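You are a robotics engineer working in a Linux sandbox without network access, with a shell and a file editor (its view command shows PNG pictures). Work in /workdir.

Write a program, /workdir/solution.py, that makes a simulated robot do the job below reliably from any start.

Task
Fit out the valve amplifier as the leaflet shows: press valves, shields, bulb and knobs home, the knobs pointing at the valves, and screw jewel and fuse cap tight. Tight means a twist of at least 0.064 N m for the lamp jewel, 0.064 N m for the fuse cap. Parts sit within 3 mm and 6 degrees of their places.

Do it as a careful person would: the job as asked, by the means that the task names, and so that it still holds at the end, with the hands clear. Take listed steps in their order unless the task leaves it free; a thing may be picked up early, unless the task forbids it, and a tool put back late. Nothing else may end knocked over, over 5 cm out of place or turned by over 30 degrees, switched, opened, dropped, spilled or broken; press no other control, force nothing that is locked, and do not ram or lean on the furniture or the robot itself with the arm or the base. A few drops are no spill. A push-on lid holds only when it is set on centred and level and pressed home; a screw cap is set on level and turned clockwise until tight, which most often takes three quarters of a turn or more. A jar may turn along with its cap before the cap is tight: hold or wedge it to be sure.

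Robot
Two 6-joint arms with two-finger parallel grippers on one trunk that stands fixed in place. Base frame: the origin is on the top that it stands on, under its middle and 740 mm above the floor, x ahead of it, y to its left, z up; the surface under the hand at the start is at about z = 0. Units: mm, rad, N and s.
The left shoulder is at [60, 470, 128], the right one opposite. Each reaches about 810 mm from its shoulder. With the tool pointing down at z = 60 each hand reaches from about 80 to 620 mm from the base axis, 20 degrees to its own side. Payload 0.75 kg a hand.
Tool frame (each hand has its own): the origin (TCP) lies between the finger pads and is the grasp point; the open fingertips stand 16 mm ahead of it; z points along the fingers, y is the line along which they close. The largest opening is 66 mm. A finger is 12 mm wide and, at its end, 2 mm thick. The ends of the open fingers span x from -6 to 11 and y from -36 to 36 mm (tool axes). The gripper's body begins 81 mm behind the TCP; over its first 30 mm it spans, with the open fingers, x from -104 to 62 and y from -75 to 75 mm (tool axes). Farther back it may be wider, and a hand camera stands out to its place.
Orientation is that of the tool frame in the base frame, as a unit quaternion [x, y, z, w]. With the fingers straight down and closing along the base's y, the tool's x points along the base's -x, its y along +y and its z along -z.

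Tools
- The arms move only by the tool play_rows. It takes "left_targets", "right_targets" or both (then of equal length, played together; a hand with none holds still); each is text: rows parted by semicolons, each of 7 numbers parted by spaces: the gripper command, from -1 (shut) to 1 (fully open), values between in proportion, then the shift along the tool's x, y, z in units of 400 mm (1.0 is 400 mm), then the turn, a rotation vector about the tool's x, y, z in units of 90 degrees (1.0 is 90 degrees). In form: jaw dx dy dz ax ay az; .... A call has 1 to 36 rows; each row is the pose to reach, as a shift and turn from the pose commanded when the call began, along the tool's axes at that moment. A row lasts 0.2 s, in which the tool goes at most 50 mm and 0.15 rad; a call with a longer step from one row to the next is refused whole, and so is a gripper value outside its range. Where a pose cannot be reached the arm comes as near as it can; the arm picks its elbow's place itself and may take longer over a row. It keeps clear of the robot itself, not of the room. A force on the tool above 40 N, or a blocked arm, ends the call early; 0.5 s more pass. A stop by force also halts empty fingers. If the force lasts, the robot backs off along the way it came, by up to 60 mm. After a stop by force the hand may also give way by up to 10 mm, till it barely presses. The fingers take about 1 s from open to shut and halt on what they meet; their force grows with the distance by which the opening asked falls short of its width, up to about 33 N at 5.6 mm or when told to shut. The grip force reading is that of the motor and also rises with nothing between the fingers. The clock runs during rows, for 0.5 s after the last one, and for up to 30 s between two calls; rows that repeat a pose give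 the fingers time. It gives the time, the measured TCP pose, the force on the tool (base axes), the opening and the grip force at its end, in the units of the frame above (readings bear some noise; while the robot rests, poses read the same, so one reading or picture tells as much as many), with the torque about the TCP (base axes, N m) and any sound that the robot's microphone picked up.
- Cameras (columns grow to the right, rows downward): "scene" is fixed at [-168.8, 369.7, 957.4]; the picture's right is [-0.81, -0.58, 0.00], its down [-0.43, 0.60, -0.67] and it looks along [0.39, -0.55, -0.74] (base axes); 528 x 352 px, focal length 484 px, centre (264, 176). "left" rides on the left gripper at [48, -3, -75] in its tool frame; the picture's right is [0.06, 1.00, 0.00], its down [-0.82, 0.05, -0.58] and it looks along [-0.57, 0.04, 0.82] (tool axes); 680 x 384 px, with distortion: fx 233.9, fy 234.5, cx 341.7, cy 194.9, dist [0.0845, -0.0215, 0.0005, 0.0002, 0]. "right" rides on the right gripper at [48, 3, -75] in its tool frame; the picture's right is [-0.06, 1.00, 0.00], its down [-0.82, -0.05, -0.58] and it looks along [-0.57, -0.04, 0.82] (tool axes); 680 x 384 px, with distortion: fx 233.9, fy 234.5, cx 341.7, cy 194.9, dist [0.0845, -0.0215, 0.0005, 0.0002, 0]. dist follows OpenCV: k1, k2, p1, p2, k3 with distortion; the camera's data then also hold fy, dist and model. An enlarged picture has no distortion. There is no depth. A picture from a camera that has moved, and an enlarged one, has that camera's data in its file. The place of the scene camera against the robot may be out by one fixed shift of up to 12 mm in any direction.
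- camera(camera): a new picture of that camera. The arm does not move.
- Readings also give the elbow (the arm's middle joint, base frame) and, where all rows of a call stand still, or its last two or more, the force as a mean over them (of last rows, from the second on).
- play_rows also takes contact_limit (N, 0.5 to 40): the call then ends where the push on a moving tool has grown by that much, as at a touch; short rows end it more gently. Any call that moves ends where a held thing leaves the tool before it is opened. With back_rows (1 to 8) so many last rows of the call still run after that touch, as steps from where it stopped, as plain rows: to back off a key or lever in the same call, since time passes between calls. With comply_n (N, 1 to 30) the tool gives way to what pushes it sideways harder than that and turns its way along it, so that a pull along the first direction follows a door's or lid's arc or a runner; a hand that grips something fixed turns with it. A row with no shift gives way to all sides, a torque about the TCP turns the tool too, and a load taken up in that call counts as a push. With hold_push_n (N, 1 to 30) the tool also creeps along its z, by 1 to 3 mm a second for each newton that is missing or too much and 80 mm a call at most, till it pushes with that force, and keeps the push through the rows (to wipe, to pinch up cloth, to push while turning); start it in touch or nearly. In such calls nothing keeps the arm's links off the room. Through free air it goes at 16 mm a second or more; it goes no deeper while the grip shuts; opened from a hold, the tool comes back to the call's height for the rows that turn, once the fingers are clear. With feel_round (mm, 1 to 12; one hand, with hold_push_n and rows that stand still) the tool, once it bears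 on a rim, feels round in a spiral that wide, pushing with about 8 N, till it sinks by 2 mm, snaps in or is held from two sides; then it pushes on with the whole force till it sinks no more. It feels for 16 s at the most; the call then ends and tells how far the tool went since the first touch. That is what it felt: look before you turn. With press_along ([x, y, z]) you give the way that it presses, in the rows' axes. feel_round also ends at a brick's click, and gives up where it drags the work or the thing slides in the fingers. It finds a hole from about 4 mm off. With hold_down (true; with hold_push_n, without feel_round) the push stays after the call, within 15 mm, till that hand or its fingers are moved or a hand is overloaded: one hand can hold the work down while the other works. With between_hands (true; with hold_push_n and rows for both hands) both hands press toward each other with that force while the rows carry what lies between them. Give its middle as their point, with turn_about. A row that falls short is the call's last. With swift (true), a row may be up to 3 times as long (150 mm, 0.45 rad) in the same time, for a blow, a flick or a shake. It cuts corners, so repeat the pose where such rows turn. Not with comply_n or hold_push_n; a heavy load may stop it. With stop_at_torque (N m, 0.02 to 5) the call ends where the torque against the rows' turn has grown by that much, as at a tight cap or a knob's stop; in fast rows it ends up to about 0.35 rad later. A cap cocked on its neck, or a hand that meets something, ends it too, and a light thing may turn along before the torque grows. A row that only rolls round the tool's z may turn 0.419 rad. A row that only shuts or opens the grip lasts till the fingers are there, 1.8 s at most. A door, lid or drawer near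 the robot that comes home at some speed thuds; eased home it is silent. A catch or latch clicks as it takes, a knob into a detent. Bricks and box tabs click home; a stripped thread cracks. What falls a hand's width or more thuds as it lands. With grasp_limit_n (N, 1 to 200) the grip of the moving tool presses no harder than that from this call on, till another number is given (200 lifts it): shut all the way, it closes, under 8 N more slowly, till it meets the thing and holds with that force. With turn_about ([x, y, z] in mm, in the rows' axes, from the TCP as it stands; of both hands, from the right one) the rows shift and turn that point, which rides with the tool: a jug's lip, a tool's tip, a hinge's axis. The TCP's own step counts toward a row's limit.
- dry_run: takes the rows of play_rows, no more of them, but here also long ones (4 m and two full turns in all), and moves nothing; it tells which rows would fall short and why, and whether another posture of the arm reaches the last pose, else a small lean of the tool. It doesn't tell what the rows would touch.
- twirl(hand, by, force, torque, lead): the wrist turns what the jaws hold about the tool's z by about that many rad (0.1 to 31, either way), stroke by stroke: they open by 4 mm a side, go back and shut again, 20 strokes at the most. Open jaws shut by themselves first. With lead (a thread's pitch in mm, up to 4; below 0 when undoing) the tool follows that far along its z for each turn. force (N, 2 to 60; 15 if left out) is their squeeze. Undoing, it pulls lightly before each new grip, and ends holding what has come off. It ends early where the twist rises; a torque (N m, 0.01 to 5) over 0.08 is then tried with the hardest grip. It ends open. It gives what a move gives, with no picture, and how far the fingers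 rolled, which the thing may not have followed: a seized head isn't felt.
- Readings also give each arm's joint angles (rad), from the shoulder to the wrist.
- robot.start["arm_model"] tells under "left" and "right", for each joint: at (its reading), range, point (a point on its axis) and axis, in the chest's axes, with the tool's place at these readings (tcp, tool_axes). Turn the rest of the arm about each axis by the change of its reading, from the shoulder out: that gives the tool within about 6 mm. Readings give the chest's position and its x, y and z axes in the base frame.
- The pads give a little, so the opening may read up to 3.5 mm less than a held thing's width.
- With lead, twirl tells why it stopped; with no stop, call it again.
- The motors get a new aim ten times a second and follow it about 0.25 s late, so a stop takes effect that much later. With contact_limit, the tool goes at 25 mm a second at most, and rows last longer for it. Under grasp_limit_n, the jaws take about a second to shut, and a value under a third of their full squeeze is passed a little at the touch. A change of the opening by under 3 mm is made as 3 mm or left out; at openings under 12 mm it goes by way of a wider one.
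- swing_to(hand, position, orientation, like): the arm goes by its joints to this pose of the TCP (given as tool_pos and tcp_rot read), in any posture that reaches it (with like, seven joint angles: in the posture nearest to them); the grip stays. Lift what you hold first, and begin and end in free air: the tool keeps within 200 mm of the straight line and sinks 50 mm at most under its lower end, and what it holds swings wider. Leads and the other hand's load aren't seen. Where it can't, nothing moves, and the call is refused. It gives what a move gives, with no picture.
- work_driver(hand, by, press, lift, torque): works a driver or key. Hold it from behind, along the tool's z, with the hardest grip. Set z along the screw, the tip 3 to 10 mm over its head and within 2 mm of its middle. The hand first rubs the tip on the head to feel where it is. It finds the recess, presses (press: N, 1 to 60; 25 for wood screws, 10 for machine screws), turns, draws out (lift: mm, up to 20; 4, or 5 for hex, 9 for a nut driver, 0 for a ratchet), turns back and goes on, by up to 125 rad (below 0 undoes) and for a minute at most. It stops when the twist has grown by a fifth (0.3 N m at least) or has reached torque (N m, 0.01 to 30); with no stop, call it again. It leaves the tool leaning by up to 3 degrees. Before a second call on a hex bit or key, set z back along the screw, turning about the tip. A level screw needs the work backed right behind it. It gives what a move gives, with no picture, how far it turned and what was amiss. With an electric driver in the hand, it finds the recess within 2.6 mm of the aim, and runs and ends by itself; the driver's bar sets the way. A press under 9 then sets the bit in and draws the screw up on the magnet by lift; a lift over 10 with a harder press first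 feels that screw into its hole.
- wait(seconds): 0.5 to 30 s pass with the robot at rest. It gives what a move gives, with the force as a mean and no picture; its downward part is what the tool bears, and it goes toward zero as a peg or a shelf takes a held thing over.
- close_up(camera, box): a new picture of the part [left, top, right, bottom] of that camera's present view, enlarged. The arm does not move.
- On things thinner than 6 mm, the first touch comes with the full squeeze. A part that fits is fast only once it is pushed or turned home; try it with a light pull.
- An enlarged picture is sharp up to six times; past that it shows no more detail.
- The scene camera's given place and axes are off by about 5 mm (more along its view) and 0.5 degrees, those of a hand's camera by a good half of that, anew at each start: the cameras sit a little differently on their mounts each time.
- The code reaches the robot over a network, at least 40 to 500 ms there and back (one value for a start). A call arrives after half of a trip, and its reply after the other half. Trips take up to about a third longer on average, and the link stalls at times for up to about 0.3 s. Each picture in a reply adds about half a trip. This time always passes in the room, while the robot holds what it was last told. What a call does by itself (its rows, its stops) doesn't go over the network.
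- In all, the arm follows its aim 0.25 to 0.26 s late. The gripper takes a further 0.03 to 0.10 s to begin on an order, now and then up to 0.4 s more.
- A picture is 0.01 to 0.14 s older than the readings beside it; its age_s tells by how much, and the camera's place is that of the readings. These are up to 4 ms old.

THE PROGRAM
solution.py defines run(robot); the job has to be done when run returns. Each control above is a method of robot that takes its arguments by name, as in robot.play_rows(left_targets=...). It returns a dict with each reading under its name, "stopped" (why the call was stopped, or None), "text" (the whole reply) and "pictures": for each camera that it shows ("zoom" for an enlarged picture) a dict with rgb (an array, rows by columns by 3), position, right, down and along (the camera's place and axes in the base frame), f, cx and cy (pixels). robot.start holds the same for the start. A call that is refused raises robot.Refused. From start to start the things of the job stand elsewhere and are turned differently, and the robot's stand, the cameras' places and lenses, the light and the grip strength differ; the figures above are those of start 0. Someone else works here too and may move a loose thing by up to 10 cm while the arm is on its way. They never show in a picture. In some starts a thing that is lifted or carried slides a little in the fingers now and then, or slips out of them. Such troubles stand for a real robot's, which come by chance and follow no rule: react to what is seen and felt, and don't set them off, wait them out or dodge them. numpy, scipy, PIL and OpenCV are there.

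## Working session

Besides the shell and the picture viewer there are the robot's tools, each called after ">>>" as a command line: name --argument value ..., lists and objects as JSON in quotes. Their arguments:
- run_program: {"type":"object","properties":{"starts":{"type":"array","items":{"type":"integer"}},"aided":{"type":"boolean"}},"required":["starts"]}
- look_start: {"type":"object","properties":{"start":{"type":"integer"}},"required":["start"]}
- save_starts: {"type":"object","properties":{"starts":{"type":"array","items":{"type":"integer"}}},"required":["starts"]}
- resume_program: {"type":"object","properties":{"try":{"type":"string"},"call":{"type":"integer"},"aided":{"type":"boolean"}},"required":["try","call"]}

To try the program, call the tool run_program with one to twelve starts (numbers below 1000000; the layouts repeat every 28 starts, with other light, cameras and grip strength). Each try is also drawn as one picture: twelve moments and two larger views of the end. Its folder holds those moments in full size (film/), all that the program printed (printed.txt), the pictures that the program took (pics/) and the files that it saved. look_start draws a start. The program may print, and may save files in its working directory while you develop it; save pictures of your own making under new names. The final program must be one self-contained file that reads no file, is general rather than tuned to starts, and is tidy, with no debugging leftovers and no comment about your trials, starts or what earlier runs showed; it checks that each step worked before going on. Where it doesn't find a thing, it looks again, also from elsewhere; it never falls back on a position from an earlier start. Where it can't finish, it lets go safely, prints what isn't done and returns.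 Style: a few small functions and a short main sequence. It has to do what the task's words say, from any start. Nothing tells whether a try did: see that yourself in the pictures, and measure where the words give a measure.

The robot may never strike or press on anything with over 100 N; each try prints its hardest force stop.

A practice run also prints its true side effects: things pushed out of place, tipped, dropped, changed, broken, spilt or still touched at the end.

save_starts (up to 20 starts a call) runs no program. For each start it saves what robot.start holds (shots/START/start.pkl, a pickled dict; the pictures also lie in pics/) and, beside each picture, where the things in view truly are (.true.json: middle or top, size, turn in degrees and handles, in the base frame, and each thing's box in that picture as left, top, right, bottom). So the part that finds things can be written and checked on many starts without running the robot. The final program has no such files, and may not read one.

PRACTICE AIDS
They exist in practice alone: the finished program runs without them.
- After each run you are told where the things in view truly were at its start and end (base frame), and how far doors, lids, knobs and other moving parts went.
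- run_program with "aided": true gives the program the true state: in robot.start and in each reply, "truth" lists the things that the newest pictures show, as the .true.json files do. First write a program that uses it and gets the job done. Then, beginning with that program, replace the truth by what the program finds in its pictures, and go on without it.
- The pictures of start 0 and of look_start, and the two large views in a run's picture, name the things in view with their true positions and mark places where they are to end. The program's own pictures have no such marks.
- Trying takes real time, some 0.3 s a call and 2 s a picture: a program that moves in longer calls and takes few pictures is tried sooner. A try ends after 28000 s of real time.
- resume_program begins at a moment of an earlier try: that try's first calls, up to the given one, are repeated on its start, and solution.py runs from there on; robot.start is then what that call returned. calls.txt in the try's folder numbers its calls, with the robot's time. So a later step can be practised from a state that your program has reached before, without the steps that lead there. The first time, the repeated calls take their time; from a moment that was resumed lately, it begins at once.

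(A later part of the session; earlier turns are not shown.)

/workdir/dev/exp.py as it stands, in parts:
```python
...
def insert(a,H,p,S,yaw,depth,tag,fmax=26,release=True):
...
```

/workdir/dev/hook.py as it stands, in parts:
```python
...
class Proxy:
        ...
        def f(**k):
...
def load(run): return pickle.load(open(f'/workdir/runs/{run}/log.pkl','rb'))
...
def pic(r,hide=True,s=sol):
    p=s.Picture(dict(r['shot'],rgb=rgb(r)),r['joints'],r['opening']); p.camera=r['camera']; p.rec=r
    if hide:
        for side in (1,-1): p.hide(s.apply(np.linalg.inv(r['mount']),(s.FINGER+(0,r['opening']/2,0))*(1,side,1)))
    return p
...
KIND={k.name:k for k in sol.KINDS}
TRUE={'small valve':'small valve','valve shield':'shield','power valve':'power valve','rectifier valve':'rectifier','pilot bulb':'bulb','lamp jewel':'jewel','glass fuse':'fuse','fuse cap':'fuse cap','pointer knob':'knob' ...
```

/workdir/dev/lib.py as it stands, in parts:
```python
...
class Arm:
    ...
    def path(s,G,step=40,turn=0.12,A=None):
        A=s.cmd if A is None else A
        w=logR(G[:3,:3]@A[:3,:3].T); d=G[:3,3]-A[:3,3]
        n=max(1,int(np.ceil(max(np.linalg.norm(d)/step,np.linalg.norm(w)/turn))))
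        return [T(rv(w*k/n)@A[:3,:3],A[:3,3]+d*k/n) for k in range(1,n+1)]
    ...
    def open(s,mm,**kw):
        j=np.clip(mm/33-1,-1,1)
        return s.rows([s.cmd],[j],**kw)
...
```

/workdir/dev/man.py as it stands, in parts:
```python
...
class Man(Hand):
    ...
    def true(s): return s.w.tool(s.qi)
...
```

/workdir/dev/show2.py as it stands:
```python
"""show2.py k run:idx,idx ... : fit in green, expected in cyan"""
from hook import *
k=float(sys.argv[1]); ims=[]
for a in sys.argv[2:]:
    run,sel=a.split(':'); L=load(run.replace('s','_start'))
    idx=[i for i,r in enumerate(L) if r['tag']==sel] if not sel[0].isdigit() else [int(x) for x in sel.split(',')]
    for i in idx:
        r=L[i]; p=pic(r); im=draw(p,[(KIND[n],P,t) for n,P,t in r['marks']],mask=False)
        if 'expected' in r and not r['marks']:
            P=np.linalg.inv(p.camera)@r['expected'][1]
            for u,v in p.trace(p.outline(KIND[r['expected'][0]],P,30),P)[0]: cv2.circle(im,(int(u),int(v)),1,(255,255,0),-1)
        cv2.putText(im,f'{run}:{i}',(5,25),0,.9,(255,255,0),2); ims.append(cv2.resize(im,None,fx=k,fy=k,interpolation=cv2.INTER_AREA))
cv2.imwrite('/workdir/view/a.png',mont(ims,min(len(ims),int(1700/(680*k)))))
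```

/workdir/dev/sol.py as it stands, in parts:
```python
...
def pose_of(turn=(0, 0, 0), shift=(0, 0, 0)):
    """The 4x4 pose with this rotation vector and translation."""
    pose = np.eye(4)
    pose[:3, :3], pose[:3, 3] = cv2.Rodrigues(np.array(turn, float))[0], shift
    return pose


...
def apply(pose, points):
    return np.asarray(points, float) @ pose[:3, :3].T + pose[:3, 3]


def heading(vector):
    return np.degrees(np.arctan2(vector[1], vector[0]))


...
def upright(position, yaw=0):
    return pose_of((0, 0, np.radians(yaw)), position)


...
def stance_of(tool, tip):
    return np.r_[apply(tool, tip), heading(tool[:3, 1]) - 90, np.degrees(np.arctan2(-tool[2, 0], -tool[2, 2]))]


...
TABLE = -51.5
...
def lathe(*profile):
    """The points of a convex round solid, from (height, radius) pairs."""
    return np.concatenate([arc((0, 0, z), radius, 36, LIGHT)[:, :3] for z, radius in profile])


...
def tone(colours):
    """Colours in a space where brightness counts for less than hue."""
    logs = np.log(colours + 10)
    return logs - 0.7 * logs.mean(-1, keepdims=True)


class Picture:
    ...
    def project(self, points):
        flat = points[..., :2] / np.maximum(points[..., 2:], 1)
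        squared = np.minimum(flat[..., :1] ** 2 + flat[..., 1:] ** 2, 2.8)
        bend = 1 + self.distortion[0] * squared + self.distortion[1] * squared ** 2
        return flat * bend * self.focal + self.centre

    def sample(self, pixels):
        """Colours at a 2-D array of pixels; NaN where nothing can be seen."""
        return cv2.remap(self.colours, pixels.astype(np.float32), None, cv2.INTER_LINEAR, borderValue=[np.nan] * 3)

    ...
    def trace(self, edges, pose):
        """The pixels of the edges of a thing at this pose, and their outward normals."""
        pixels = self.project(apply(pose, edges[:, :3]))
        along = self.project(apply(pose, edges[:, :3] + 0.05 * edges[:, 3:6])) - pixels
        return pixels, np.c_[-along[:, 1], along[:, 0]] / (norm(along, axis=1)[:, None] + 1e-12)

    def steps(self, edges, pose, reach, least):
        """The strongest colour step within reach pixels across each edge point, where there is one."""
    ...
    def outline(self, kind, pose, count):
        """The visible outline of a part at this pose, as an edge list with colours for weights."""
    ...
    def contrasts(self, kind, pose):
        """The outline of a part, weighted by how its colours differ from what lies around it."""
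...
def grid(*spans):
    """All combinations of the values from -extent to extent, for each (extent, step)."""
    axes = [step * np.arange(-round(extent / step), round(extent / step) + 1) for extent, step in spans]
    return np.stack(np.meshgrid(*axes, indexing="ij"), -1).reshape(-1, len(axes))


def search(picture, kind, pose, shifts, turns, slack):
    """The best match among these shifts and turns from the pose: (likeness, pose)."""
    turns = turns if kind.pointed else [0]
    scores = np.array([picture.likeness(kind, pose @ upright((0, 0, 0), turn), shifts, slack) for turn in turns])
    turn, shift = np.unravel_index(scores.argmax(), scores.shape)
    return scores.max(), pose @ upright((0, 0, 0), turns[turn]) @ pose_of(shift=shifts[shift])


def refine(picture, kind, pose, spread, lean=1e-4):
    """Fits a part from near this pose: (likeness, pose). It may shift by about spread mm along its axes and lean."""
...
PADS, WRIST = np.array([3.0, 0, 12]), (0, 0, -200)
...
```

```bash
cd /workdir && cat > dev/t_k.py <<'E'
from hook import *
from sol import *
import glob
W=upright((378,-210,51.5))
def takes(*runs):
  for d in sorted(sum([glob.glob('/workdir/runs/'+a+'*') for a in runs],[])):
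    run=os.path.basename(d); L=load(run)
    for i,r in enumerate(L):
        if r['tag']!='take' or 'expected' not in r or not r['truth']: continue
        n,P=r['expected']; k=KIND[n]; tool=r['camera']@inv(r['mount']); c=apply(P,(0,0,k.height/2))
        t=min([t for t in r['truth'] if TRUE.get(t['name'])==n],key=lambda t:norm(apply(inv(W),t['centre'])-c),default=None)
        if t is None: continue
        tc=apply(inv(W),t['centre'])
        if norm(tc-c)>15: continue
        yield run,i,r,k,P,tool,tc,t,r['goal'][2]<110
if __name__=='__main__':
  D={}
  for run,i,r,k,P,tool,tc,t,near in takes('027','026'):
    if k.pointed: continue
    R=upright((0,0,0),heading(tool[:3,1])-90)[:3,:3].T; p=pic(r)
    P0=upright(np.r_[tc[:2],TABLE+k.foot]); l,Q=refine(p,k,P0,(2,2,.1)); l2,Q2=refine(p,k,P0,(2,2,3))
    D.setdefault((k.name,near),[]).append(np.r_[R@(tc-apply(Q,(0,0,k.height/2))),l,Q2[2,3]-P0[2,3],t['tilt'],stance_of(tool,PADS)[4]])
  for key in sorted(D): v=np.array(D[key]); print(key,len(v),'mean',v.mean(0),'sd',v.std(0))
  for n in('bulb','rectifier'): print(np.array(D[n,True]))
E
python dev/t_k.py; python dev/show2.py .6 027s1:40,41,42 027s14:40,41,42 027s7:37,38,39
```

```text
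('bulb', np.False_) 6 mean [ 0.22  0.39 -0.5   0.69  3.74  0.    0.7 ] sd [0.21 0.31 0.   0.32 1.87 0.   0.28]
('bulb', np.True_) 6 mean [ 0.97  0.27 -0.51  0.79  1.97  0.   10.77] sd [0.56 0.42 0.   0.03 0.45 0.   0.22]
('fuse', np.False_) 6 mean [ 0.21  0.2  -0.    0.82  0.31  0.    1.62] sd [0.7  0.4  0.   0.02 1.82 0.   2.03]
('fuse', np.True_) 6 mean [-0.28  0.35 -0.    0.77  0.19  0.    3.66] sd [0.6  0.42 0.   0.03 1.2  0.   5.03]
('fuse cap', np.False_) 5 mean [ 0.38  0.28 -0.    0.7   0.18  0.    3.54] sd [0.4  0.16 0.01 0.08 0.76 0.   5.51]
('fuse cap', np.True_) 5 mean [ 0.02 -0.07 -0.01  0.53  0.21  0.   24.53] sd [0.51 0.71 0.01 0.28 0.64 0.   4.99]
('jewel', np.False_) 6 mean [-0.18  0.26  0.    0.57 -2.6   0.    0.62] sd [0.29 0.34 0.   0.06 1.15 0.   0.38]
('jewel', np.True_) 6 mean [-0.25  0.09  0.    0.75 -1.34  0.   20.68] sd [0.32 0.27 0.   0.05 0.63 0.   0.3 ]
('power valve', np.False_) 12 mean [-1.03  0.15 -0.01  0.55  0.53  0.   26.31] sd [0.78 0.32 0.01 0.15 0.72 0.   3.37]
('power valve', np.True_) 12 mean [-0.53 -0.12 -0.01  0.37  1.16  0.    9.86] sd [0.43 0.27 0.01 0.11 0.6  0.   6.49]
('rectifier', np.False_) 6 mean [-0.65  0.03  0.5   0.68 -0.01  0.   30.57] sd [0.35 0.31 0.01 0.03 0.64 0.   0.09]
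('rectifier', np.True_) 6 mean [-0.23 -0.    0.49  0.51  0.98  0.   32.05] sd [0.5  0.31 0.   0.05 0.41 0.   3.48]
('shield', np.False_) 18 mean [-0.12  0.37  0.49  0.75  6.05  0.    1.41] sd [0.47 0.33 0.01 0.14 0.86 0.   3.02]
('shield', np.True_) 18 mean [-0.24  0.42  0.48  0.57  3.06  0.    0.53] sd [0.5  0.36 0.01 0.08 1.05 0.   0.16]
('small valve', np.False_) 18 mean [ 0.02  0.08  0.5   0.67  0.42  0.   23.47] sd [0.55 0.4  0.01 0.08 0.52 0.   5.6 ]
('small valve', np.True_) 18 mean [ 0.16 -0.15  0.5   0.52  0.03  0.    5.53] sd [0.45 0.42 0.01 0.15 0.83 0.   6.96]
[[ 0.67  0.9  -0.51  0.84  1.82  0.   10.9 ]
 [ 1.05  0.58 -0.5   0.81  2.23  0.   10.76]
 [ 0.53 -0.13 -0.51  0.81  1.21  0.   10.3 ]
 [ 0.78  0.43 -0.51  0.77  2.49  0.   10.94]
 [ 2.17 -0.33 -0.5   0.74  1.67  0.   10.89]
 [ 0.62  0.14 -0.51  0.76  2.38  0.   10.85]]
[[-0.38  0.05  0.49  0.54  1.11  0.   31.1 ]
 [-0.08 -0.51  0.49  0.5   0.95  0.   30.07]
 [-1.13 -0.23  0.5   0.54  1.75  0.   30.18]
 [ 0.44  0.18  0.48  0.4   0.4   0.   39.8 ]
 [-0.42  0.47  0.48  0.51  0.79  0.   30.82]
 [ 0.19  0.01  0.49  0.57  0.85  0.   30.32]]
```

View /workdir/view/a.png

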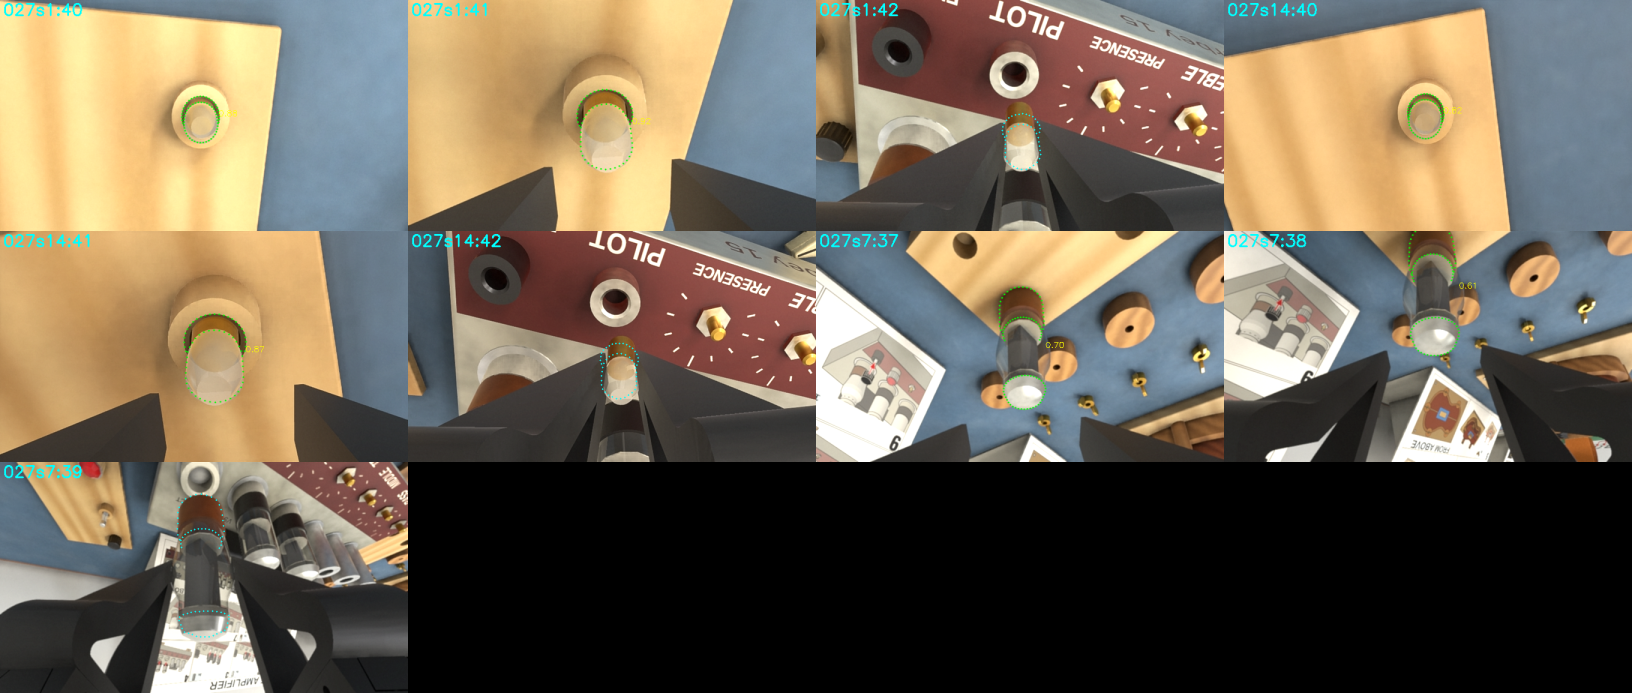

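```bash
cd /workdir && for s in 17 7 3; do awk '/^== 8 /,/^== 9 /' runs/027_start$s/trace.txt | cut -c1-100; done; awk '/^== 3 /,/^== 4 /' runs/027_start3/trace.txt | tail -9; cat dev/stiff.py | head -30
```

```text
== 8 call 292 t 389
rectifier (0, -124)
    293 take z 129.5 yaw 50 err 2.8 4.0 5.5 0.5 1.1 push 0 F [ 0  0 -3] T 0.00 o 36.6
    294 take z 132.3 yaw 54 err -1.1 5.4 8.3 0.7 0.6 push 0 F [-4 -6 -3] T 0.02 o 36.6
  pic37 take like 0.63 at [ 83.7 280.8 -46.3] head 0 tilt 0.0
  plan [ 84. 281.  14.  50.  40.] [   0. -124.   60.   20.   40.] gaps [25, 10]
    297 take z 130.6 yaw 51 err -1.3 4.1 6.6 0.8 0.7 push 0 F [-5 -7 -2] T -0.01 o 48.5
    298 take z 82.9 yaw 50 err 0.2 5.3 6.2 0.3 0.4 push 0 F [1 2 3] T -0.04 o 48.5
    299 take z 58.3 yaw 50 err -1.9 2.0 -6.4 0.4 -0.4 push 0 F [3 4 0] T -0.01 o 48.5
  pic38 take like 0.41 at [ 84.6 281.6 -46.4] head 0 tilt 0.0
    301 take z 57.8 yaw 50 err -0.7 -0.1 -1.8 0.2 -0.3 push 0 F [0 0 1] T -0.04 o 48.5
    302 take z 38.0 yaw 51 err 0.0 1.6 7.4 0.6 0.6 push 0 F [1 2 2] T -0.01 o 48.5
    303 take z 17.8 yaw 50 err 0.1 0.1 4.2 0.5 0.6 push 0 F [2 0 2] T -0.03 o 48.5
    305 take z 36.5 yaw 51 err 0.3 1.0 12.8 0.6 1.5 push 0 F [ 1  1 -3] T -0.03 o 35.2
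    306 take z 60.1 yaw 51 err -0.5 0.3 11.4 0.7 1.4 push 0 F [ 0  1 -4] T 0.03 o 35.2
  took, opening 35.2 held [44.9  0.  60.7]
    307 hover z 137.1 yaw 50 err -12.2 -11.3 13.1 0.3 0.7 push 0 F [ 0  0 -3] T -0.02 o 35.2
    308 hover z 130.5 yaw 21 err 1.5 3.4 6.5 0.5 0.8 push 0 F [3 2 1] T 0.00 o 35.2
    309 hover z 54.6 yaw 20 err 2.7 3.3 4.2 0.0 0.6 push 0 F [1 0 2] T -0.05 o 35.2
    310 hover z 38.3 yaw 20 err 0.1 2.3 2.9 0.4 0.7 push 0 F [0 0 1] T 0.00 o 35.2
  seat [-0.   0.   0.  20.  40.6] tip [44.9  0.  60.7] opening 35.2
    312 press z 29.2 yaw 21 err 0.4 1.6 0.8 0.5 0.7 push 0 F [0 0 2] T -0.05 o 35.2
    313 press z 23.5 yaw 20 err 0.2 0.2 0.1 0.2 0.6 push 0 F [ 0 -1  1] T -0.06 o 35.2
    314 press z 18.3 yaw 21 err 0.4 -0.5 -0.1 0.6 0.6 push 0 F [0 1 1] T -0.01 o 35.2
    315 press z 16.0 yaw 20 err 0.9 -0.3 0.6 0.2 0.6 push 0 F [1 0 2] T -0.03 o 35.2
    316 press z 12.8 yaw 20 err 0.2 -0.4 0.4 0.2 0.6 push 0 F [1 0 2] T -0.07 o 35.2
    317 press z 9.4 yaw 20 err 0.6 -0.6 -0.0 0.2 0.6 push 0 F [1 0 3] T -0.06 o 35.2
    318 press z 8.7 yaw 20 err 2.3 0.2 2.3 0.2 1.1 push 0 F [-2 -1  7] T -0.06 o 35.2
    319 press z 4.7 yaw 20 err 1.0 -0.5 -1.7 0.1 0.5 push 10 F [1 1 8] T 0.02 o 35.2
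    320 press z 4.2 yaw 20 err 0.9 -0.4 0.5 0.1 0.6 push 11 F [ 1  0 13] T -0.04 o 35.2
    321 press z 3.4 yaw 20 err 0.8 -0.3 0.2 -0.1 0.8 push 16 F [ 1  0 16] T -0.03 o 35.2
    322 press z 2.7 yaw 20 err 0.8 -0.2 0.3 0.1 0.9 push 19 F [ 0  0 22] T -0.04 o 35.2
    323 heard: snap
    323 press z -0.7 yaw 20 err -0.9 -0.8 -2.4 0.0 0.4 push 24 F [ 3  1 23] T 0.01 o 35.2
    324 letgo z -0.3 yaw 20 err 0.5 -0.4 0.3 0.3 0.8 push 0 F [-1 -1  5] T -0.10 o 35.2
    326 letgo z 120.4 yaw 20 err -0.1 -0.4 3.9 0.2 1.4 push 0 F [ 1  0 -3] T 0.05 o 44.2
== 9 call 326 t 431
== 8 call 295 t 476
rectifier (0, -124)
    296 take z 131.0 yaw 60 err 2.7 -1.4 7.0 0.3 1.0 push 0 F [ 1  0 -2] T 0.00 o 36.4
    297 take z 131.2 yaw 57 err -0.0 0.9 7.2 0.4 0.5 push 0 F [-3 -5  0] T -0.01 o 36.4
  pic37 take like 0.70 at [ 39.2 276.7 -45.6] head 0 tilt 0.0
  plan [ 39. 277.  14.  60.  30.] [   0. -124.   60.   30.   30.] gaps [32, 11]
    300 take z 130.6 yaw 60 err -0.9 -1.5 6.6 0.3 0.4 push 0 F [-5 -7 -3] T -0.05 o 48.4
    301 take z 89.7 yaw 60 err -1.2 -2.3 12.3 0.2 0.9 push 0 F [ 6 10  0] T 0.03 o 48.4
    302 take z 65.5 yaw 60 err -0.3 -0.9 0.1 0.2 0.2 push 0 F [0 0 1] T 0.03 o 48.4
  pic38 take like 0.61 at [ 39.7 277.6 -46.4] head 0 tilt 0.0
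    304 take z 55.9 yaw 60 err -0.3 -1.0 -3.7 0.1 -0.2 push 0 F [-1 -3  1] T -0.01 o 48.4
    305 take z 31.8 yaw 60 err 1.2 0.3 1.2 -0.0 0.3 push 0 F [1 1 2] T 0.00 o 48.4
    306 take z 15.0 yaw 60 err 0.8 -0.2 1.4 0.0 0.1 push 0 F [1 1 2] T -0.01 o 48.4
    308 take z 32.4 yaw 60 err 1.9 1.8 8.8 -0.0 1.1 push 0 F [ 1  1 -4] T -0.01 o 35.2
    309 take z 56.3 yaw 60 err 1.9 2.1 7.7 0.0 1.1 push 0 F [ 2  2 -3] T 0.01 o 35.2
  took, opening 35.2 held [34.  0. 65.]
    310 hover z 139.7 yaw 60 err -12.3 -20.5 15.7 0.1 1.5 push 0 F [7 8 4] T 0.02 o 35.2
    311 hover z 130.5 yaw 30 err -0.3 -1.5 6.5 0.4 0.7 push 0 F [4 2 1] T 0.00 o 35.2
    312 hover z 54.9 yaw 30 err 2.0 -1.4 4.5 0.4 0.6 push 0 F [0 0 2] T 0.00 o 35.2
    313 hover z 38.6 yaw 30 err 1.2 -0.8 3.2 0.3 0.7 push 0 F [1 0 1] T -0.02 o 35.2
  seat [-0.   0.   0.  30.  30.1] tip [34.  0. 65.] opening 35.2
    315 press z 29.8 yaw 30 err 0.6 -1.0 1.4 0.1 0.5 push 0 F [1 0 1] T 0.03 o 35.2
    316 press z 23.8 yaw 30 err -0.5 -0.3 0.4 0.1 0.5 push 0 F [-1  0  2] T 0.02 o 35.2
    317 press z 18.8 yaw 30 err -0.5 1.1 0.4 0.3 0.5 push 0 F [0 0 2] T 0.04 o 35.2
    318 press z 15.7 yaw 30 err 0.1 1.1 0.3 0.3 0.7 push 0 F [1 0 2] T 0.05 o 35.2
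    319 press z 12.4 yaw 30 err -0.5 1.0 0.0 0.5 0.6 push 0 F [0 0 3] T 0.06 o 35.2
    320 press z 9.3 yaw 30 err -0.2 1.1 -0.1 0.5 0.6 push 0 F [-1  0  2] T 0.00 o 35.2
    321 press z 7.6 yaw 31 err 1.1 0.5 1.2 0.5 0.7 push 0 F [ 0 -1  6] T 0.05 o 35.2
    322 press z 4.3 yaw 30 err 0.4 0.3 -2.1 0.4 0.4 push 8 F [2 0 7] T -0.03 o 35.2
    323 press z 3.1 yaw 30 err 0.3 0.3 -0.2 0.4 0.4 push 9 F [-2 -1 13] T 0.01 o 35.2
    324 press z 2.3 yaw 30 err 0.1 0.6 0.2 0.2 0.7 push 16 F [ 0  0 19] T 0.07 o 35.2
    325 heard: snap
    325 press z -1.5 yaw 31 err -0.8 -0.3 -2.8 0.6 0.2 push 21 F [ 1  1 21] T 0.01 o 35.2
    326 letgo z -1.4 yaw 30 err 0.1 -0.0 0.1 0.4 0.4 push 0 F [-3 -1  5] T 0.02 o 35.2
    328 letgo z 116.2 yaw 30 err 1.5 0.3 3.3 0.2 1.3 push 0 F [ 0  1 -3] T -0.01 o 44.0
== 9 call 328 t 526
== 8 call 276 t 353
rectifier (0, -124)
    277 take z 130.3 yaw 50 err 2.9 0.7 6.3 -0.1 1.0 push 0 F [ 0  0 -2] T -0.01 o 36.5
    278 take z 131.2 yaw 56 err 1.0 2.9 7.2 0.3 0.5 push 0 F [-4 -6 -2] T -0.03 o 36.5
  pic36 take like 0.68 at [ 51.9 286.4 -45.1] head 0 tilt 0.0
  plan [ 52. 286.  15.  60.  30.] [   0. -124.   60.   30.   30.] gaps [17, 11]
    281 take z 130.3 yaw 60 err -3.3 -3.3 6.3 0.2 0.6 push 0 F [-6 -9 -2] T -0.03 o 48.5
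    282 take z 92.4 yaw 60 err -0.2 2.4 14.6 0.2 0.9 push 0 F [ 9 11  2] T -0.03 o 48.5
    283 take z 73.2 yaw 61 err 0.4 0.2 7.3 0.5 0.9 push 0 F [ 8 11  1] T 0.03 o 48.5
  pic37 take like 0.49 at [ 51.4 285.5 -44.8] head 0 tilt 0.0
    285 take z 64.3 yaw 61 err -0.2 0.0 3.0 0.7 0.8 push 0 F [ 6 10  1] T 0.03 o 48.5
    286 take z 24.1 yaw 61 err 0.6 1.1 -8.2 0.5 0.2 push 0 F [1 2 2] T 0.02 o 48.5
    287 take z 12.4 yaw 60 err 0.4 0.0 -2.8 0.3 0.4 push 0 F [1 1 3] T 0.01 o 48.5
    289 take z 32.7 yaw 60 err 1.0 0.0 7.4 0.3 0.9 push 0 F [ 1  0 -4] T -0.01 o 35.1
    290 take z 57.1 yaw 60 err 0.9 -0.9 6.9 0.2 1.3 push 0 F [ 0  1 -4] T 0.00 o 35.1
  took, opening 35.1 held [32.1  0.  61.2]
    291 hover z 135.7 yaw 60 err -19.1 -29.3 11.7 -0.1 0.6 push 0 F [5 5 1] T 0.02 o 35.3
    292 hover z 129.5 yaw 30 err 1.0 1.4 5.5 0.1 0.9 push 0 F [4 2 0] T -0.09 o 35.3
    293 hover z 55.2 yaw 30 err 1.9 2.3 4.8 0.4 0.8 push 0 F [0 0 2] T 0.00 o 35.3
    294 hover z 39.2 yaw 30 err 1.3 0.3 3.8 0.1 0.9 push 0 F [0 0 1] T 0.05 o 35.3
  seat [ 0.   0.   0.  30.  30.4] tip [32.1  0.  61.2] opening 35.3
    296 press z 29.6 yaw 30 err 0.5 0.1 1.2 0.1 0.9 push 0 F [0 0 2] T 0.05 o 35.3
    297 press z 23.8 yaw 30 err 0.5 0.7 0.4 0.3 0.8 push 0 F [0 0 3] T 0.05 o 35.3
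    298 press z 18.0 yaw 30 err -0.2 0.9 -0.4 0.4 0.8 push 0 F [1 0 2] T 0.04 o 35.3
    299 press z 15.2 yaw 30 err -0.6 0.6 -0.2 0.5 0.8 push 0 F [0 1 2] T 0.03 o 35.3
    300 press z 12.4 yaw 31 err -0.3 0.9 -0.0 0.5 0.8 push 0 F [0 0 2] T 0.04 o 35.3
    301 press z 9.1 yaw 31 err 0.4 0.8 -0.3 0.6 0.8 push 0 F [0 0 2] T 0.03 o 35.1
    302 press z 8.0 yaw 30 err 2.1 0.7 1.6 0.5 1.1 push 0 F [0 0 6] T 0.04 o 35.1
    303 press z 4.5 yaw 30 err 1.3 -0.2 -1.9 0.3 0.6 push 8 F [2 0 8] T 0.00 o 35.1
    304 press z 3.7 yaw 30 err 1.5 -0.2 0.1 0.2 0.8 push 10 F [ 0  0 11] T -0.02 o 35.1
    305 press z 3.3 yaw 31 err 1.4 -0.2 0.6 0.6 0.9 push 13 F [ 0  0 15] T 0.01 o 35.1
    306 press z 2.4 yaw 30 err 1.2 -0.3 0.1 0.5 0.9 push 17 F [ 0  0 20] T 0.03 o 35.1
    307 heard: snap
    307 press z -1.8 yaw 30 err -0.6 -1.3 -3.2 0.4 0.2 push 21 F [ 3  1 21] T 0.03 o 35.1
    308 letgo z -1.8 yaw 30 err 0.8 -0.4 0.0 0.4 0.7 push 0 F [-2 -2  7] T 0.09 o 35.1
    310 letgo z 110.2 yaw 30 err -0.6 -1.5 1.8 0.2 1.1 push 0 F [ 0  0 -4] T -0.04 o 45.0
== 9 call 310 t 392
    130 press z 8.8 yaw 50 err 2.3 0.8 0.8 0.4 1.0 push 0 F [1 1 6] T 0.01 o 24.3
    131 press z 8.3 yaw 50 err 3.3 1.2 0.5 0.5 1.2 push 8 F [ 2  1 14] T 0.02 o 24.3
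    132 press z 5.3 yaw 50 err 3.9 0.7 -2.0 0.5 0.9 push 17 F [ 2  3 20] T 0.04 o 24.5
    133 press z -2.5 yaw 50 err 4.1 0.8 -6.8 0.4 0.6 push 22 F [ 4  5 21] T 0.03 o 24.7
    134 heard: snap
    134 press z -13.3 yaw 51 err -0.9 -2.4 -9.8 0.8 -0.7 push 23 F [-1  0 20] T 0.01 o 24.5
    135 letgo z -13.6 yaw 51 err -0.6 -1.8 -0.3 0.7 -0.0 push 0 F [-2 -3 13] T 0.05 o 24.3
    137 letgo z 62.6 yaw 50 err 2.3 0.3 0.4 0.4 1.0 push 0 F [ 0  1 -4] T 0.02 o 32.5
== 4 call 137 t 194
from per import *
from err1 import grav
for s in (0,3,4,9):
    st=pickle.load(open(f'/workdir/shots/{s}/start.pkl','rb')); kin=Kin(st,'right')
    D=pickle.load(open(f'/workdir/runs/006_start{s}/small.pkl','rb'))
    L=[];Tq=[];Gv=[]
    for cmd,pose,q,F,Tt,h in D:
        qs=kin.ik(pose,q)[0]; qc=kin.ik(cmd,q)[0]; M,J=kin.fk(qs,True)
        tau=J[:3].T@F/1000+J[3:].T@Tt
        L.append(qs-qc);Tq.append(tau);Gv.append(grav(kin,qs))
    L=np.array(L);Tq=np.array(Tq);Gv=np.array(Gv)
    print('start',s)
    for j in range(6):
        A=np.c_[L[:,j],np.ones(len(L))]
        c=np.linalg.lstsq(A,Tq[:,j],rcond=None)[0]
        print(j,'K,off',c,'res',(A@c-Tq[:,j]).std().round(3),'lag range',L[:,j].min().round(4),L[:,j].max().round(4),'tau',Tq[:,j].min().round(2),Tq[:,j].max().round(2))
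print(kin.pt,kin.ax,kin.range,kin.at,kin.T0)
```

```bash
cd /workdir && grep -n "like" runs/027_start3/trace.txt | sed -n '1,4p;22,32p' | cut -c1-90; python dev/show2.py .6 027s3:13,14,16,48,49,50,51,35 027s12:24,30,46,48
```

```text
8:  pic13 take like 0.70 at [-28.3 224.3 -38.4] head 0 tilt 0.0
13:  pic14 take like 0.21 at [-28.9 221.5 -38.2] head 0 tilt 0.0
20:  pic15 take like 0.72 at [-28.1 224.2 -38.2] head 0 tilt 0.0
25:  pic16 take like 0.34 at [-28.7 225.  -38.7] head 0 tilt 0.0
347:  pic43 take like 0.76 at [ -81.3 -219.8  -43.5] head 0 tilt 0.0
388:  pic45 take like 0.82 at [ -24.5 -202.   -43.6] head 0 tilt 0.0
393:  pic46 take like 0.77 at [ -23.8 -201.9  -43.7] head 0 tilt 0.0
422:  pic48 take like 0.58 at [  32.9 -184.2  -43.8] head 0 tilt 0.0
427:  pic49 take like 0.21 at [  32.4 -184.   -43.7] head 0 tilt 0.0
434:  pic50 take like 0.93 at [-100.5   25.9  -50.5] head 33 tilt 0.0
439:  pic51 take like 0.01 at [-102.1   25.4  -50.6] head 54 tilt 0.0
446:  pic52 take like 0.13 at [-85.5  27.6 -51.5] head 55 tilt 0.0
452:  pic53 take like 0.13 at [-85.5  27.4 -51.5] head 55 tilt 0.0
458:  pic54 take like 0.98 at [-96.1 -26.8 -51.5] head 56 tilt 0.0
463:  pic55 take like 0.64 at [-94.9 -26.3 -51.3] head 57 tilt 0.0
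```

View /workdir/view/a.png

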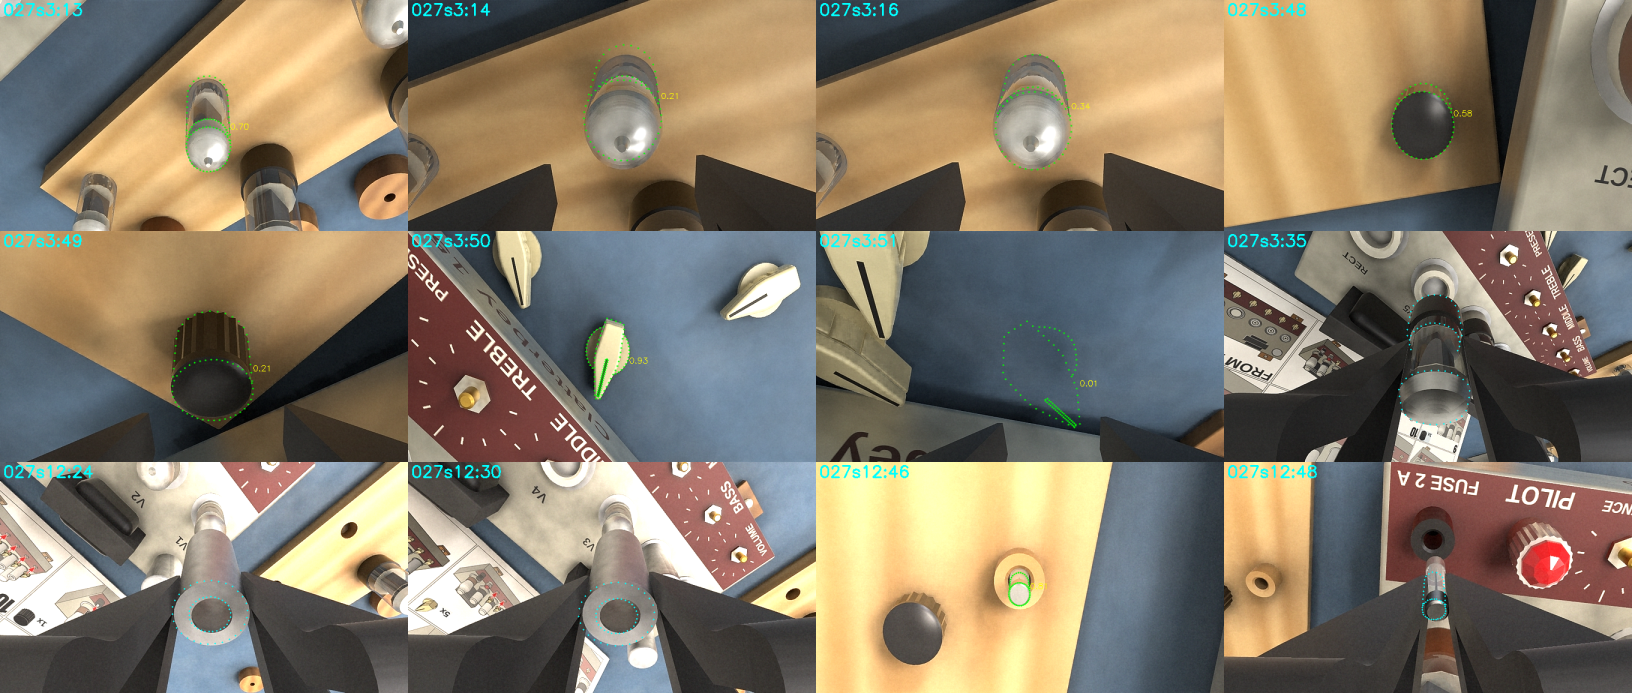

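```bash
cd /workdir && cat > dev/t_l.py <<'E'
from t_k import *
rng=np.random.default_rng(0)
def edge(p,k,pose,slack=.4,thr=.12):
    pose=inv(p.camera)@pose; e=p.outline(k,pose,32); px,n=p.trace(e,pose); gap=max(1.5,slack*p.focal[0]/pose[2,3])*n
    s=[tone(p.sample((px+m*gap)[None])[0]) for m in(-3,-1,1,3)]
    d=norm(s[1]-s[2],axis=1); side=np.minimum(norm(s[0]-s[1],axis=1),norm(s[2]-s[3],axis=1))
    return np.nanmean(np.clip((d-side)/.08,-1,1))
D={}
for run,i,r,k,P,tool,tc,t,near in takes('027','026'):
    p=pic(r); P=upright(np.r_[P[:2,3],TABLE+k.foot],heading(P[:3,0])); w=3 if near else 10
    def go(P):
        c=[refine(p,k,Q,(2,2,.1)) for Q in (P,search(p,k,P,grid((w,1),(w,1),(0,1)),range(-20,21,10),.7)[1])]
        c=[(l+edge(p,k,Q),l,Q) for l,Q in c]; return max(c,key=lambda x:x[0])
    s,l,Q=go(P); err=norm(apply(Q,(3.5*k.pointed,0,0))[:2]-tc[:2]); neg=[]
    for a in rng.uniform(0,6.3,2):
        d=(k.radius*1.3+w)*np.array([np.cos(a),np.sin(a),0]); s2,l2,Q2=go(pose_of(shift=d)@P)
        if not any(TRUE.get(u['name'])==k.name and norm(apply(inv(W),u['centre'])[:2]-Q2[:2,3])<6 for u in r['truth']): neg.append((l2,s2-l2))
    d=D.setdefault((k.name,bool(near)),dict(p=[],n=[])); d['p'].append((l,s-l,s,err)); d['n']+=neg
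    if err>1.8: print(run,i,k.name,'err %.1f'%err,'%.2f %.2f'%(l,s-l))
for key in sorted(D):
    v=np.array(D[key]['p']); n=np.array(D[key]['n']); n=np.c_[n,n.sum(1)]
    print(key,len(v),'min',v.min(0)[:3],'med',np.median(v,0),'| neg max',np.nanmax(n,0),'med',np.nanmedian(n,0))
E
time python dev/t_l.py 2>&1 | grep -v Warn
```

```text
027_start14 38 rectifier err 2.1 0.56 0.81
027_start14 58 knob err 2.6 0.41 0.85
027_start3 30 power valve err 2.5 0.64 0.87
027_start3 31 power valve err 1.9 0.63 0.72
027_start3 33 power valve err 2.9 0.69 0.80
027_start3 34 power valve err 2.0 0.36 0.54
027_start3 39 bulb err 1.9 0.71 0.67
027_start3 40 bulb err 2.2 0.74 0.83
027_start3 55 knob err 2.0 0.64 0.84
027_start7 31 power valve err 2.2 0.64 0.87
027_start7 34 power valve err 2.6 0.63 0.91
027_start7 65 knob err 2.0 0.86 0.86
('bulb', False) 6 min [0.71 0.67 1.38] med [0.8  0.79 1.59 0.68] | neg max [0.14 0.36 0.44] med [0.06 0.22 0.27]
('bulb', True) 6 min [0.74 0.81 1.57] med [0.79 0.84 1.62 1.01] | neg max [0.11 0.39 0.49] med [0.07 0.19 0.25]
Traceback (most recent call last):
  File "/workdir/dev/t_l.py", line 21, in <module>
    v=np.array(D[key]['p']); n=np.array(D[key]['n']); n=np.c_[n,n.sum(1)]
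                                                                ~~~~~^^^
numpy.exceptions.AxisError: axis 1 is out of bounds for array of dimension 1
real	0m27.785s
user	0m27.505s
sys	0m0.468s
```

```bash
cd /workdir && sed -i "s/n=np.array(D\[key\]\['n'\]);/n=np.array(D[key]['n']+[(0,0)]);/; s/k.radius\*1.3+w/k.radius*1.3+w+6/; s/if err>1.8/if err>2.8/" dev/t_l.py && python dev/t_l.py 2>&1 | grep -v Warn
```

```text
  return np.nanmean(np.clip((d-side)/.08,-1,1))
027_start3 33 power valve err 2.9 0.69 0.80
('bulb', False) 6 min [0.71 0.67 1.38] med [0.8  0.79 1.59 0.68] | neg max [0.14 0.36 0.44] med [0.04 0.18 0.17]
('bulb', True) 6 min [0.74 0.81 1.57] med [0.79 0.84 1.62 1.01] | neg max [0.1  0.24 0.33] med [0.05 0.13 0.18]
('fuse', False) 6 min [0.79 0.81 1.63] med [0.83 0.86 1.67 0.79] | neg max [0.15 0.22 0.36] med [0.04 0.12 0.15]
('fuse', True) 6 min [0.71 0.84 1.58] med [0.77 0.88 1.67 0.96] | neg max [0.21 0.41 0.62] med [0.03 0.1  0.13]
('fuse cap', False) 5 min [0.58 0.87 1.45] med [0.74 0.88 1.63 0.41] | neg max [0.1  0.26 0.33] med [0.01 0.07 0.07]
('fuse cap', True) 5 min [0.22 0.51 0.74] med [0.62 0.86 1.49 0.8 ] | neg max [0.09 0.28 0.37] med [0.01 0.16 0.16]
('jewel', False) 6 min [0.54 0.2  0.73] med [0.68 0.47 1.13 0.63] | neg max [0.08 0.22 0.26] med [0.04 0.13 0.16]
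('jewel', True) 6 min [0.65 0.71 1.36] med [0.76 0.9  1.64 0.42] | neg max [0.05 0.3  0.27] med [-0.    0.18  0.14]
('knob', False) 22 min [0.81 0.87 1.71] med [0.87 0.95 1.82 0.82] | neg max [0.23 0.37 0.59] med [0.01 0.04 0.06]
('knob', True) 21 min [0.41 0.84 1.26] med [0.88 0.93 1.85 1.1 ] | neg max [0.11 0.39 0.38] med [0.01 0.06 0.07]
('power valve', False) 12 min [0.53 0.76 1.34] med [0.63 0.82 1.47 1.34] | neg max [0.16 0.44 0.48] med [0.06 0.21 0.26]
('power valve', True) 12 min [0.29 0.54 0.9 ] med [0.44 0.7  1.15 0.86] | neg max [0.06 0.27 0.24] med [0.02 0.14 0.16]
('rectifier', False) 6 min [0.63 0.7  1.33] med [0.69 0.78 1.46 0.74] | neg max [0.23 0.5  0.73] med [0.07 0.22 0.27]
('rectifier', True) 6 min [0.4  0.72 1.12] med [0.53 0.82 1.36 0.5 ] | neg max [0.14 0.51 0.52] med [0.   0.23 0.22]
('shield', False) 18 min [0.53 0.86 1.44] med [0.76 0.95 1.69 0.62] | neg max [0.07 0.29 0.36] med [0.04 0.14 0.17]
('shield', True) 18 min [0.49 0.52 1.02] med [0.54 0.75 1.3  0.61] | neg max [0.05 0.34 0.33] med [-0.    0.11  0.11]
('small valve', False) 18 min [0.5  0.73 1.23] med [0.68 0.8  1.49 0.62] | neg max [0.27 0.41 0.68] med [0.05 0.17 0.24]
('small valve', True) 18 min [0.2  0.51 0.82] med [0.54 0.75 1.33 0.63] | neg max [0.09 0.26 0.34] med [0.02 0.16 0.16]
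```

```bash
cd /workdir && cat > dev/t_m.py <<'E'
"""per ring of each solid: how far the true outline lies from the model (radial, vertical)"""
from t_k import *
import copy
name=sys.argv[1]; data=[]
for run,i,r,k,P,tool,tc,t,near in takes('027','026'):
    if k.name==name: data.append((pic(r),upright(np.r_[tc[:2],TABLE+k.foot])))
k=KIND[name]; prof=[[(z,norm(pts[pts[:,2]==z][0,:2])) for z in sorted(set(pts[:,2]))] for pts,c in k.solids]
def build(x):
    q=copy.copy(k); q.solids=[]; j=0
    for pr,(pts,c) in zip(prof,k.solids):
        q.solids.append((lathe(*[(z+x[j+2*a],r+x[j+2*a+1]) for a,(z,r) in enumerate(pr)]),c)); j+=2*len(pr)
    return q
n=2*sum(map(len,prof)); x=np.zeros(n); sh=np.zeros((len(data),2)); owner=np.concatenate([np.full(36,a) for a in range(n//2)])
for it,reach in enumerate((1.5,1.2,1,.7,.6,.5,.5)):
    q=build(x); allp=np.concatenate([s for s,_ in q.solids]); A=[];b=[]
    for d,(p,P) in enumerate(data):
        C=inv(p.camera)@P@pose_of(shift=(*sh[d],0)); pix=p.focal[0]/apply(C,(0,0,k.grasp))[2]
        pts,spots,nrm=p.steps(p.contrasts(q,C),C,reach*pix,8); f=lambda X:((p.project(apply(C,X))-spots)*nrm).sum(1)/pix
        e=f(pts); rad=np.c_[pts[:,:2]/norm(pts[:,:2],axis=1)[:,None],0*e]; J=np.zeros((len(e),n+2*len(data)))
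        near=owner[norm(pts[:,None]-allp,axis=2).argmin(1)]; I=np.arange(len(e))
        J[I,2*near]=(f(pts+(0,0,.01))-e)/.01; J[I,2*near+1]=(f(pts+.01*rad)-e)/.01
        J[:,n+2*d]=(f(pts+(.01,0,0))-e)/.01; J[:,n+2*d+1]=(f(pts+(0,.01,0))-e)/.01
        w=1/(1+(e/(reach/2))**2)/.6; A.append(J*w[:,None]); b.append(-e*w)
    pr=np.r_[np.full(n,1/2),np.full(sh.size,1/.5)]; A.append(np.diag(pr)); b.append(-pr*np.r_[x,sh.ravel()])
    s=np.linalg.lstsq(np.concatenate(A),np.concatenate(b),rcond=None)[0]; x+=s[:n]; sh+=s[n:].reshape(-1,2)
j=0
for pr in prof: print(name,[(round(float(z),1),round(float(r),1)) for z,r in pr],'->',[(round(float(z+x[j+2*a]),1),round(float(r+x[j+2*a+1]),1)) for a,(z,r) in enumerate(pr)]); j+=2*len(pr)
print('  shifts',sh.mean(0),sh.std(0))
E
for n in shield bulb "power valve" rectifier "small valve" jewel fuse "fuse cap"; do python dev/t_m.py "$n"; done 2>&1 | grep -v Warn; python - <<'E'
import json,glob
for t in json.load(open(glob.glob('/workdir/shots/0/pics/*scene*.true.json')[0]))[:40] if 0 else []: print(t)
import sys; sys.path.insert(0,'/workdir/dev')
from hook import *
seen=set()
for r in load('027_start1'):
    for t in r['truth'] or []:
        if t['name'] not in seen: seen.add(t['name']); print({k:v for k,v in t.items() if k!='box'})
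E
```

```text
shield [(63.0, 6.9)] -> [(64.0, 6.9)]
shield [(63.0, 12.5)] -> [(64.0, 12.9)]
  shifts [-0.09 -0.38] [0.48 0.34]
bulb [(15.5, 4.5), (17.5, 5.0), (24.0, 5.0), (27.0, 2.9)] -> [(14.1, 4.7), (17.2, 5.2), (23.6, 5.1), (27.2, 3.1)]
bulb [(12.0, 5.8)] -> [(10.8, 6.0)]
  shifts [ 0.06 -0.3 ] [0.44 0.28]
power valve [(75.0, 14.5), (81.5, 12.6), (86.0, 4.0)] -> [(76.5, 14.6), (82.6, 12.6), (86.0, 4.0)]
power valve [(43.0, 11.0), (70.0, 13.6)] -> [(43.0, 11.0), (70.0, 13.6)]
power valve [(41.5, 13.6)] -> [(44.7, 13.6)]
power valve [(14.0, 16.0), (32.0, 16.0)] -> [(14.7, 15.7), (35.4, 15.9)]
  shifts [ 0.04 -0.06] [0.31 0.38]
rectifier [(92.0, 13.5), (98.0, 11.2), (101.0, 4.0)] -> [(92.3, 13.5), (98.7, 11.0), (101.0, 4.0)]
rectifier [(43.0, 11.0), (86.0, 13.0)] -> [(43.0, 11.0), (86.0, 13.0)]
rectifier [(41.5, 13.6)] -> [(44.4, 13.6)]
rectifier [(14.0, 16.0), (32.0, 16.0)] -> [(14.1, 15.5), (34.8, 16.0)]
  shifts [0.05 0.03] [0.39 0.28]
small valve [(47.5, 10.2), (53.0, 9.0), (56.0, 6.0), (57.0, 2.0)] -> [(47.8, 10.4), (53.0, 8.9), (56.0, 6.0), (57.0, 2.0)]
small valve [(40.0, 9.2)] -> [(39.9, 9.3)]
small valve [(7.0, 10.2), (47.5, 10.2)] -> [(9.7, 10.4), (47.5, 10.5)]
  shifts [ 0.05 -0.05] [0.37 0.42]
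jewel [(17.0, 9.0), (19.0, 9.0), (23.0, 5.2), (24.0, 1.0)] -> [(16.7, 8.6), (18.7, 8.7), (23.5, 5.3), (24.0, 1.0)]
  shifts [-0.03 -0.12] [0.28 0.31]
fuse [(31.4, 3.1), (32.0, 2.5)] -> [(31.8, 3.1), (32.0, 2.5)]
fuse [(14.0, 2.9), (31.4, 3.1)] -> [(9.7, 3.1), (31.4, 2.8)]
  shifts [ 0.01 -0.24] [0.52 0.37]
fuse cap [(18.0, 9.5)] -> [(17.9, 9.5)]
fuse cap [(0.0, 9.3), (18.0, 9.5)] -> [(1.1, 9.4), (18.0, 9.5)]
  shifts [-0.12 -0.22] [0.51 0.25]
{'name': 'small valve', 'centre': [293.0, -27.0, 43.0], 'size': [21.0, 20.0, 59.0], 'yaw': -87.0, 'tilt': 0, 'foot_top_z': [13.0, 72.0]}
{'name': 'valve shield', 'centre': [256.0, -469.0, 40.0], 'size': [24.0, 26.0, 63.0], 'yaw': -81.0, 'tilt': 0, 'foot_top_z': [8.0, 71.0]}
{'name': 'power valve', 'centre': [290.0, 27.0, 49.0], 'size': [32.0, 31.0, 85.0], 'yaw': -87.0, 'tilt': 0, 'foot_top_z': [6.0, 92.0]}
{'name': 'rectifier valve', 'centre': [459.0, 37.0, 57.0], 'size': [37.0, 37.0, 101.0], 'yaw': -87.0, 'tilt': 0, 'foot_top_z': [6.0, 107.0]}
{'name': 'lamp jewel', 'centre': [297.0, -408.0, 20.0], 'size': [20.0, 21.0, 24.0], 'yaw': -81.0, 'tilt': 0, 'foot_top_z': [8.0, 32.0]}
{'name': 'pointer knob', 'centre': [175.0, -103.0, 8.0], 'size': [19.0, 32.0, 16.0], 'yaw': -64.0, 'tilt': 0, 'foot_top_z': [0.0, 16.0]}
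{'name': 'spares board', 'centre': [330.0, -430.0, 10.0], 'size': [100.0, 230.0, 20.0], 'yaw': -81.0, 'tilt': 0, 'foot_top_z': [0.0, 20.0]}
{'name': 'glass fuse', 'centre': [356.0, -399.0, 24.0], 'size': [6.0, 6.0, 32.0], 'yaw': -81.0, 'tilt': 0, 'foot_top_z': [8.0, 40.0]}
{'name': 'fuse cap', 'centre': [415.0, -389.0, 17.0], 'size': [19.0, 19.0, 18.0], 'yaw': -81.0, 'tilt': 0, 'foot_top_z': [8.0, 26.0]}
{'name': 'pilot bulb', 'centre': [237.0, -417.0, 21.0], 'size': [10.0, 10.0, 26.0], 'yaw': -81.0, 'tilt': 0, 'foot_top_z': [8.0, 35.0]}
{'name': 'valve block', 'centre': [376.0, 6.0, 10.0], 'size': [100.0, 230.0, 20.0], 'yaw': -87.0, 'tilt': 0, 'foot_top_z': [0.0, 20.0]}
```

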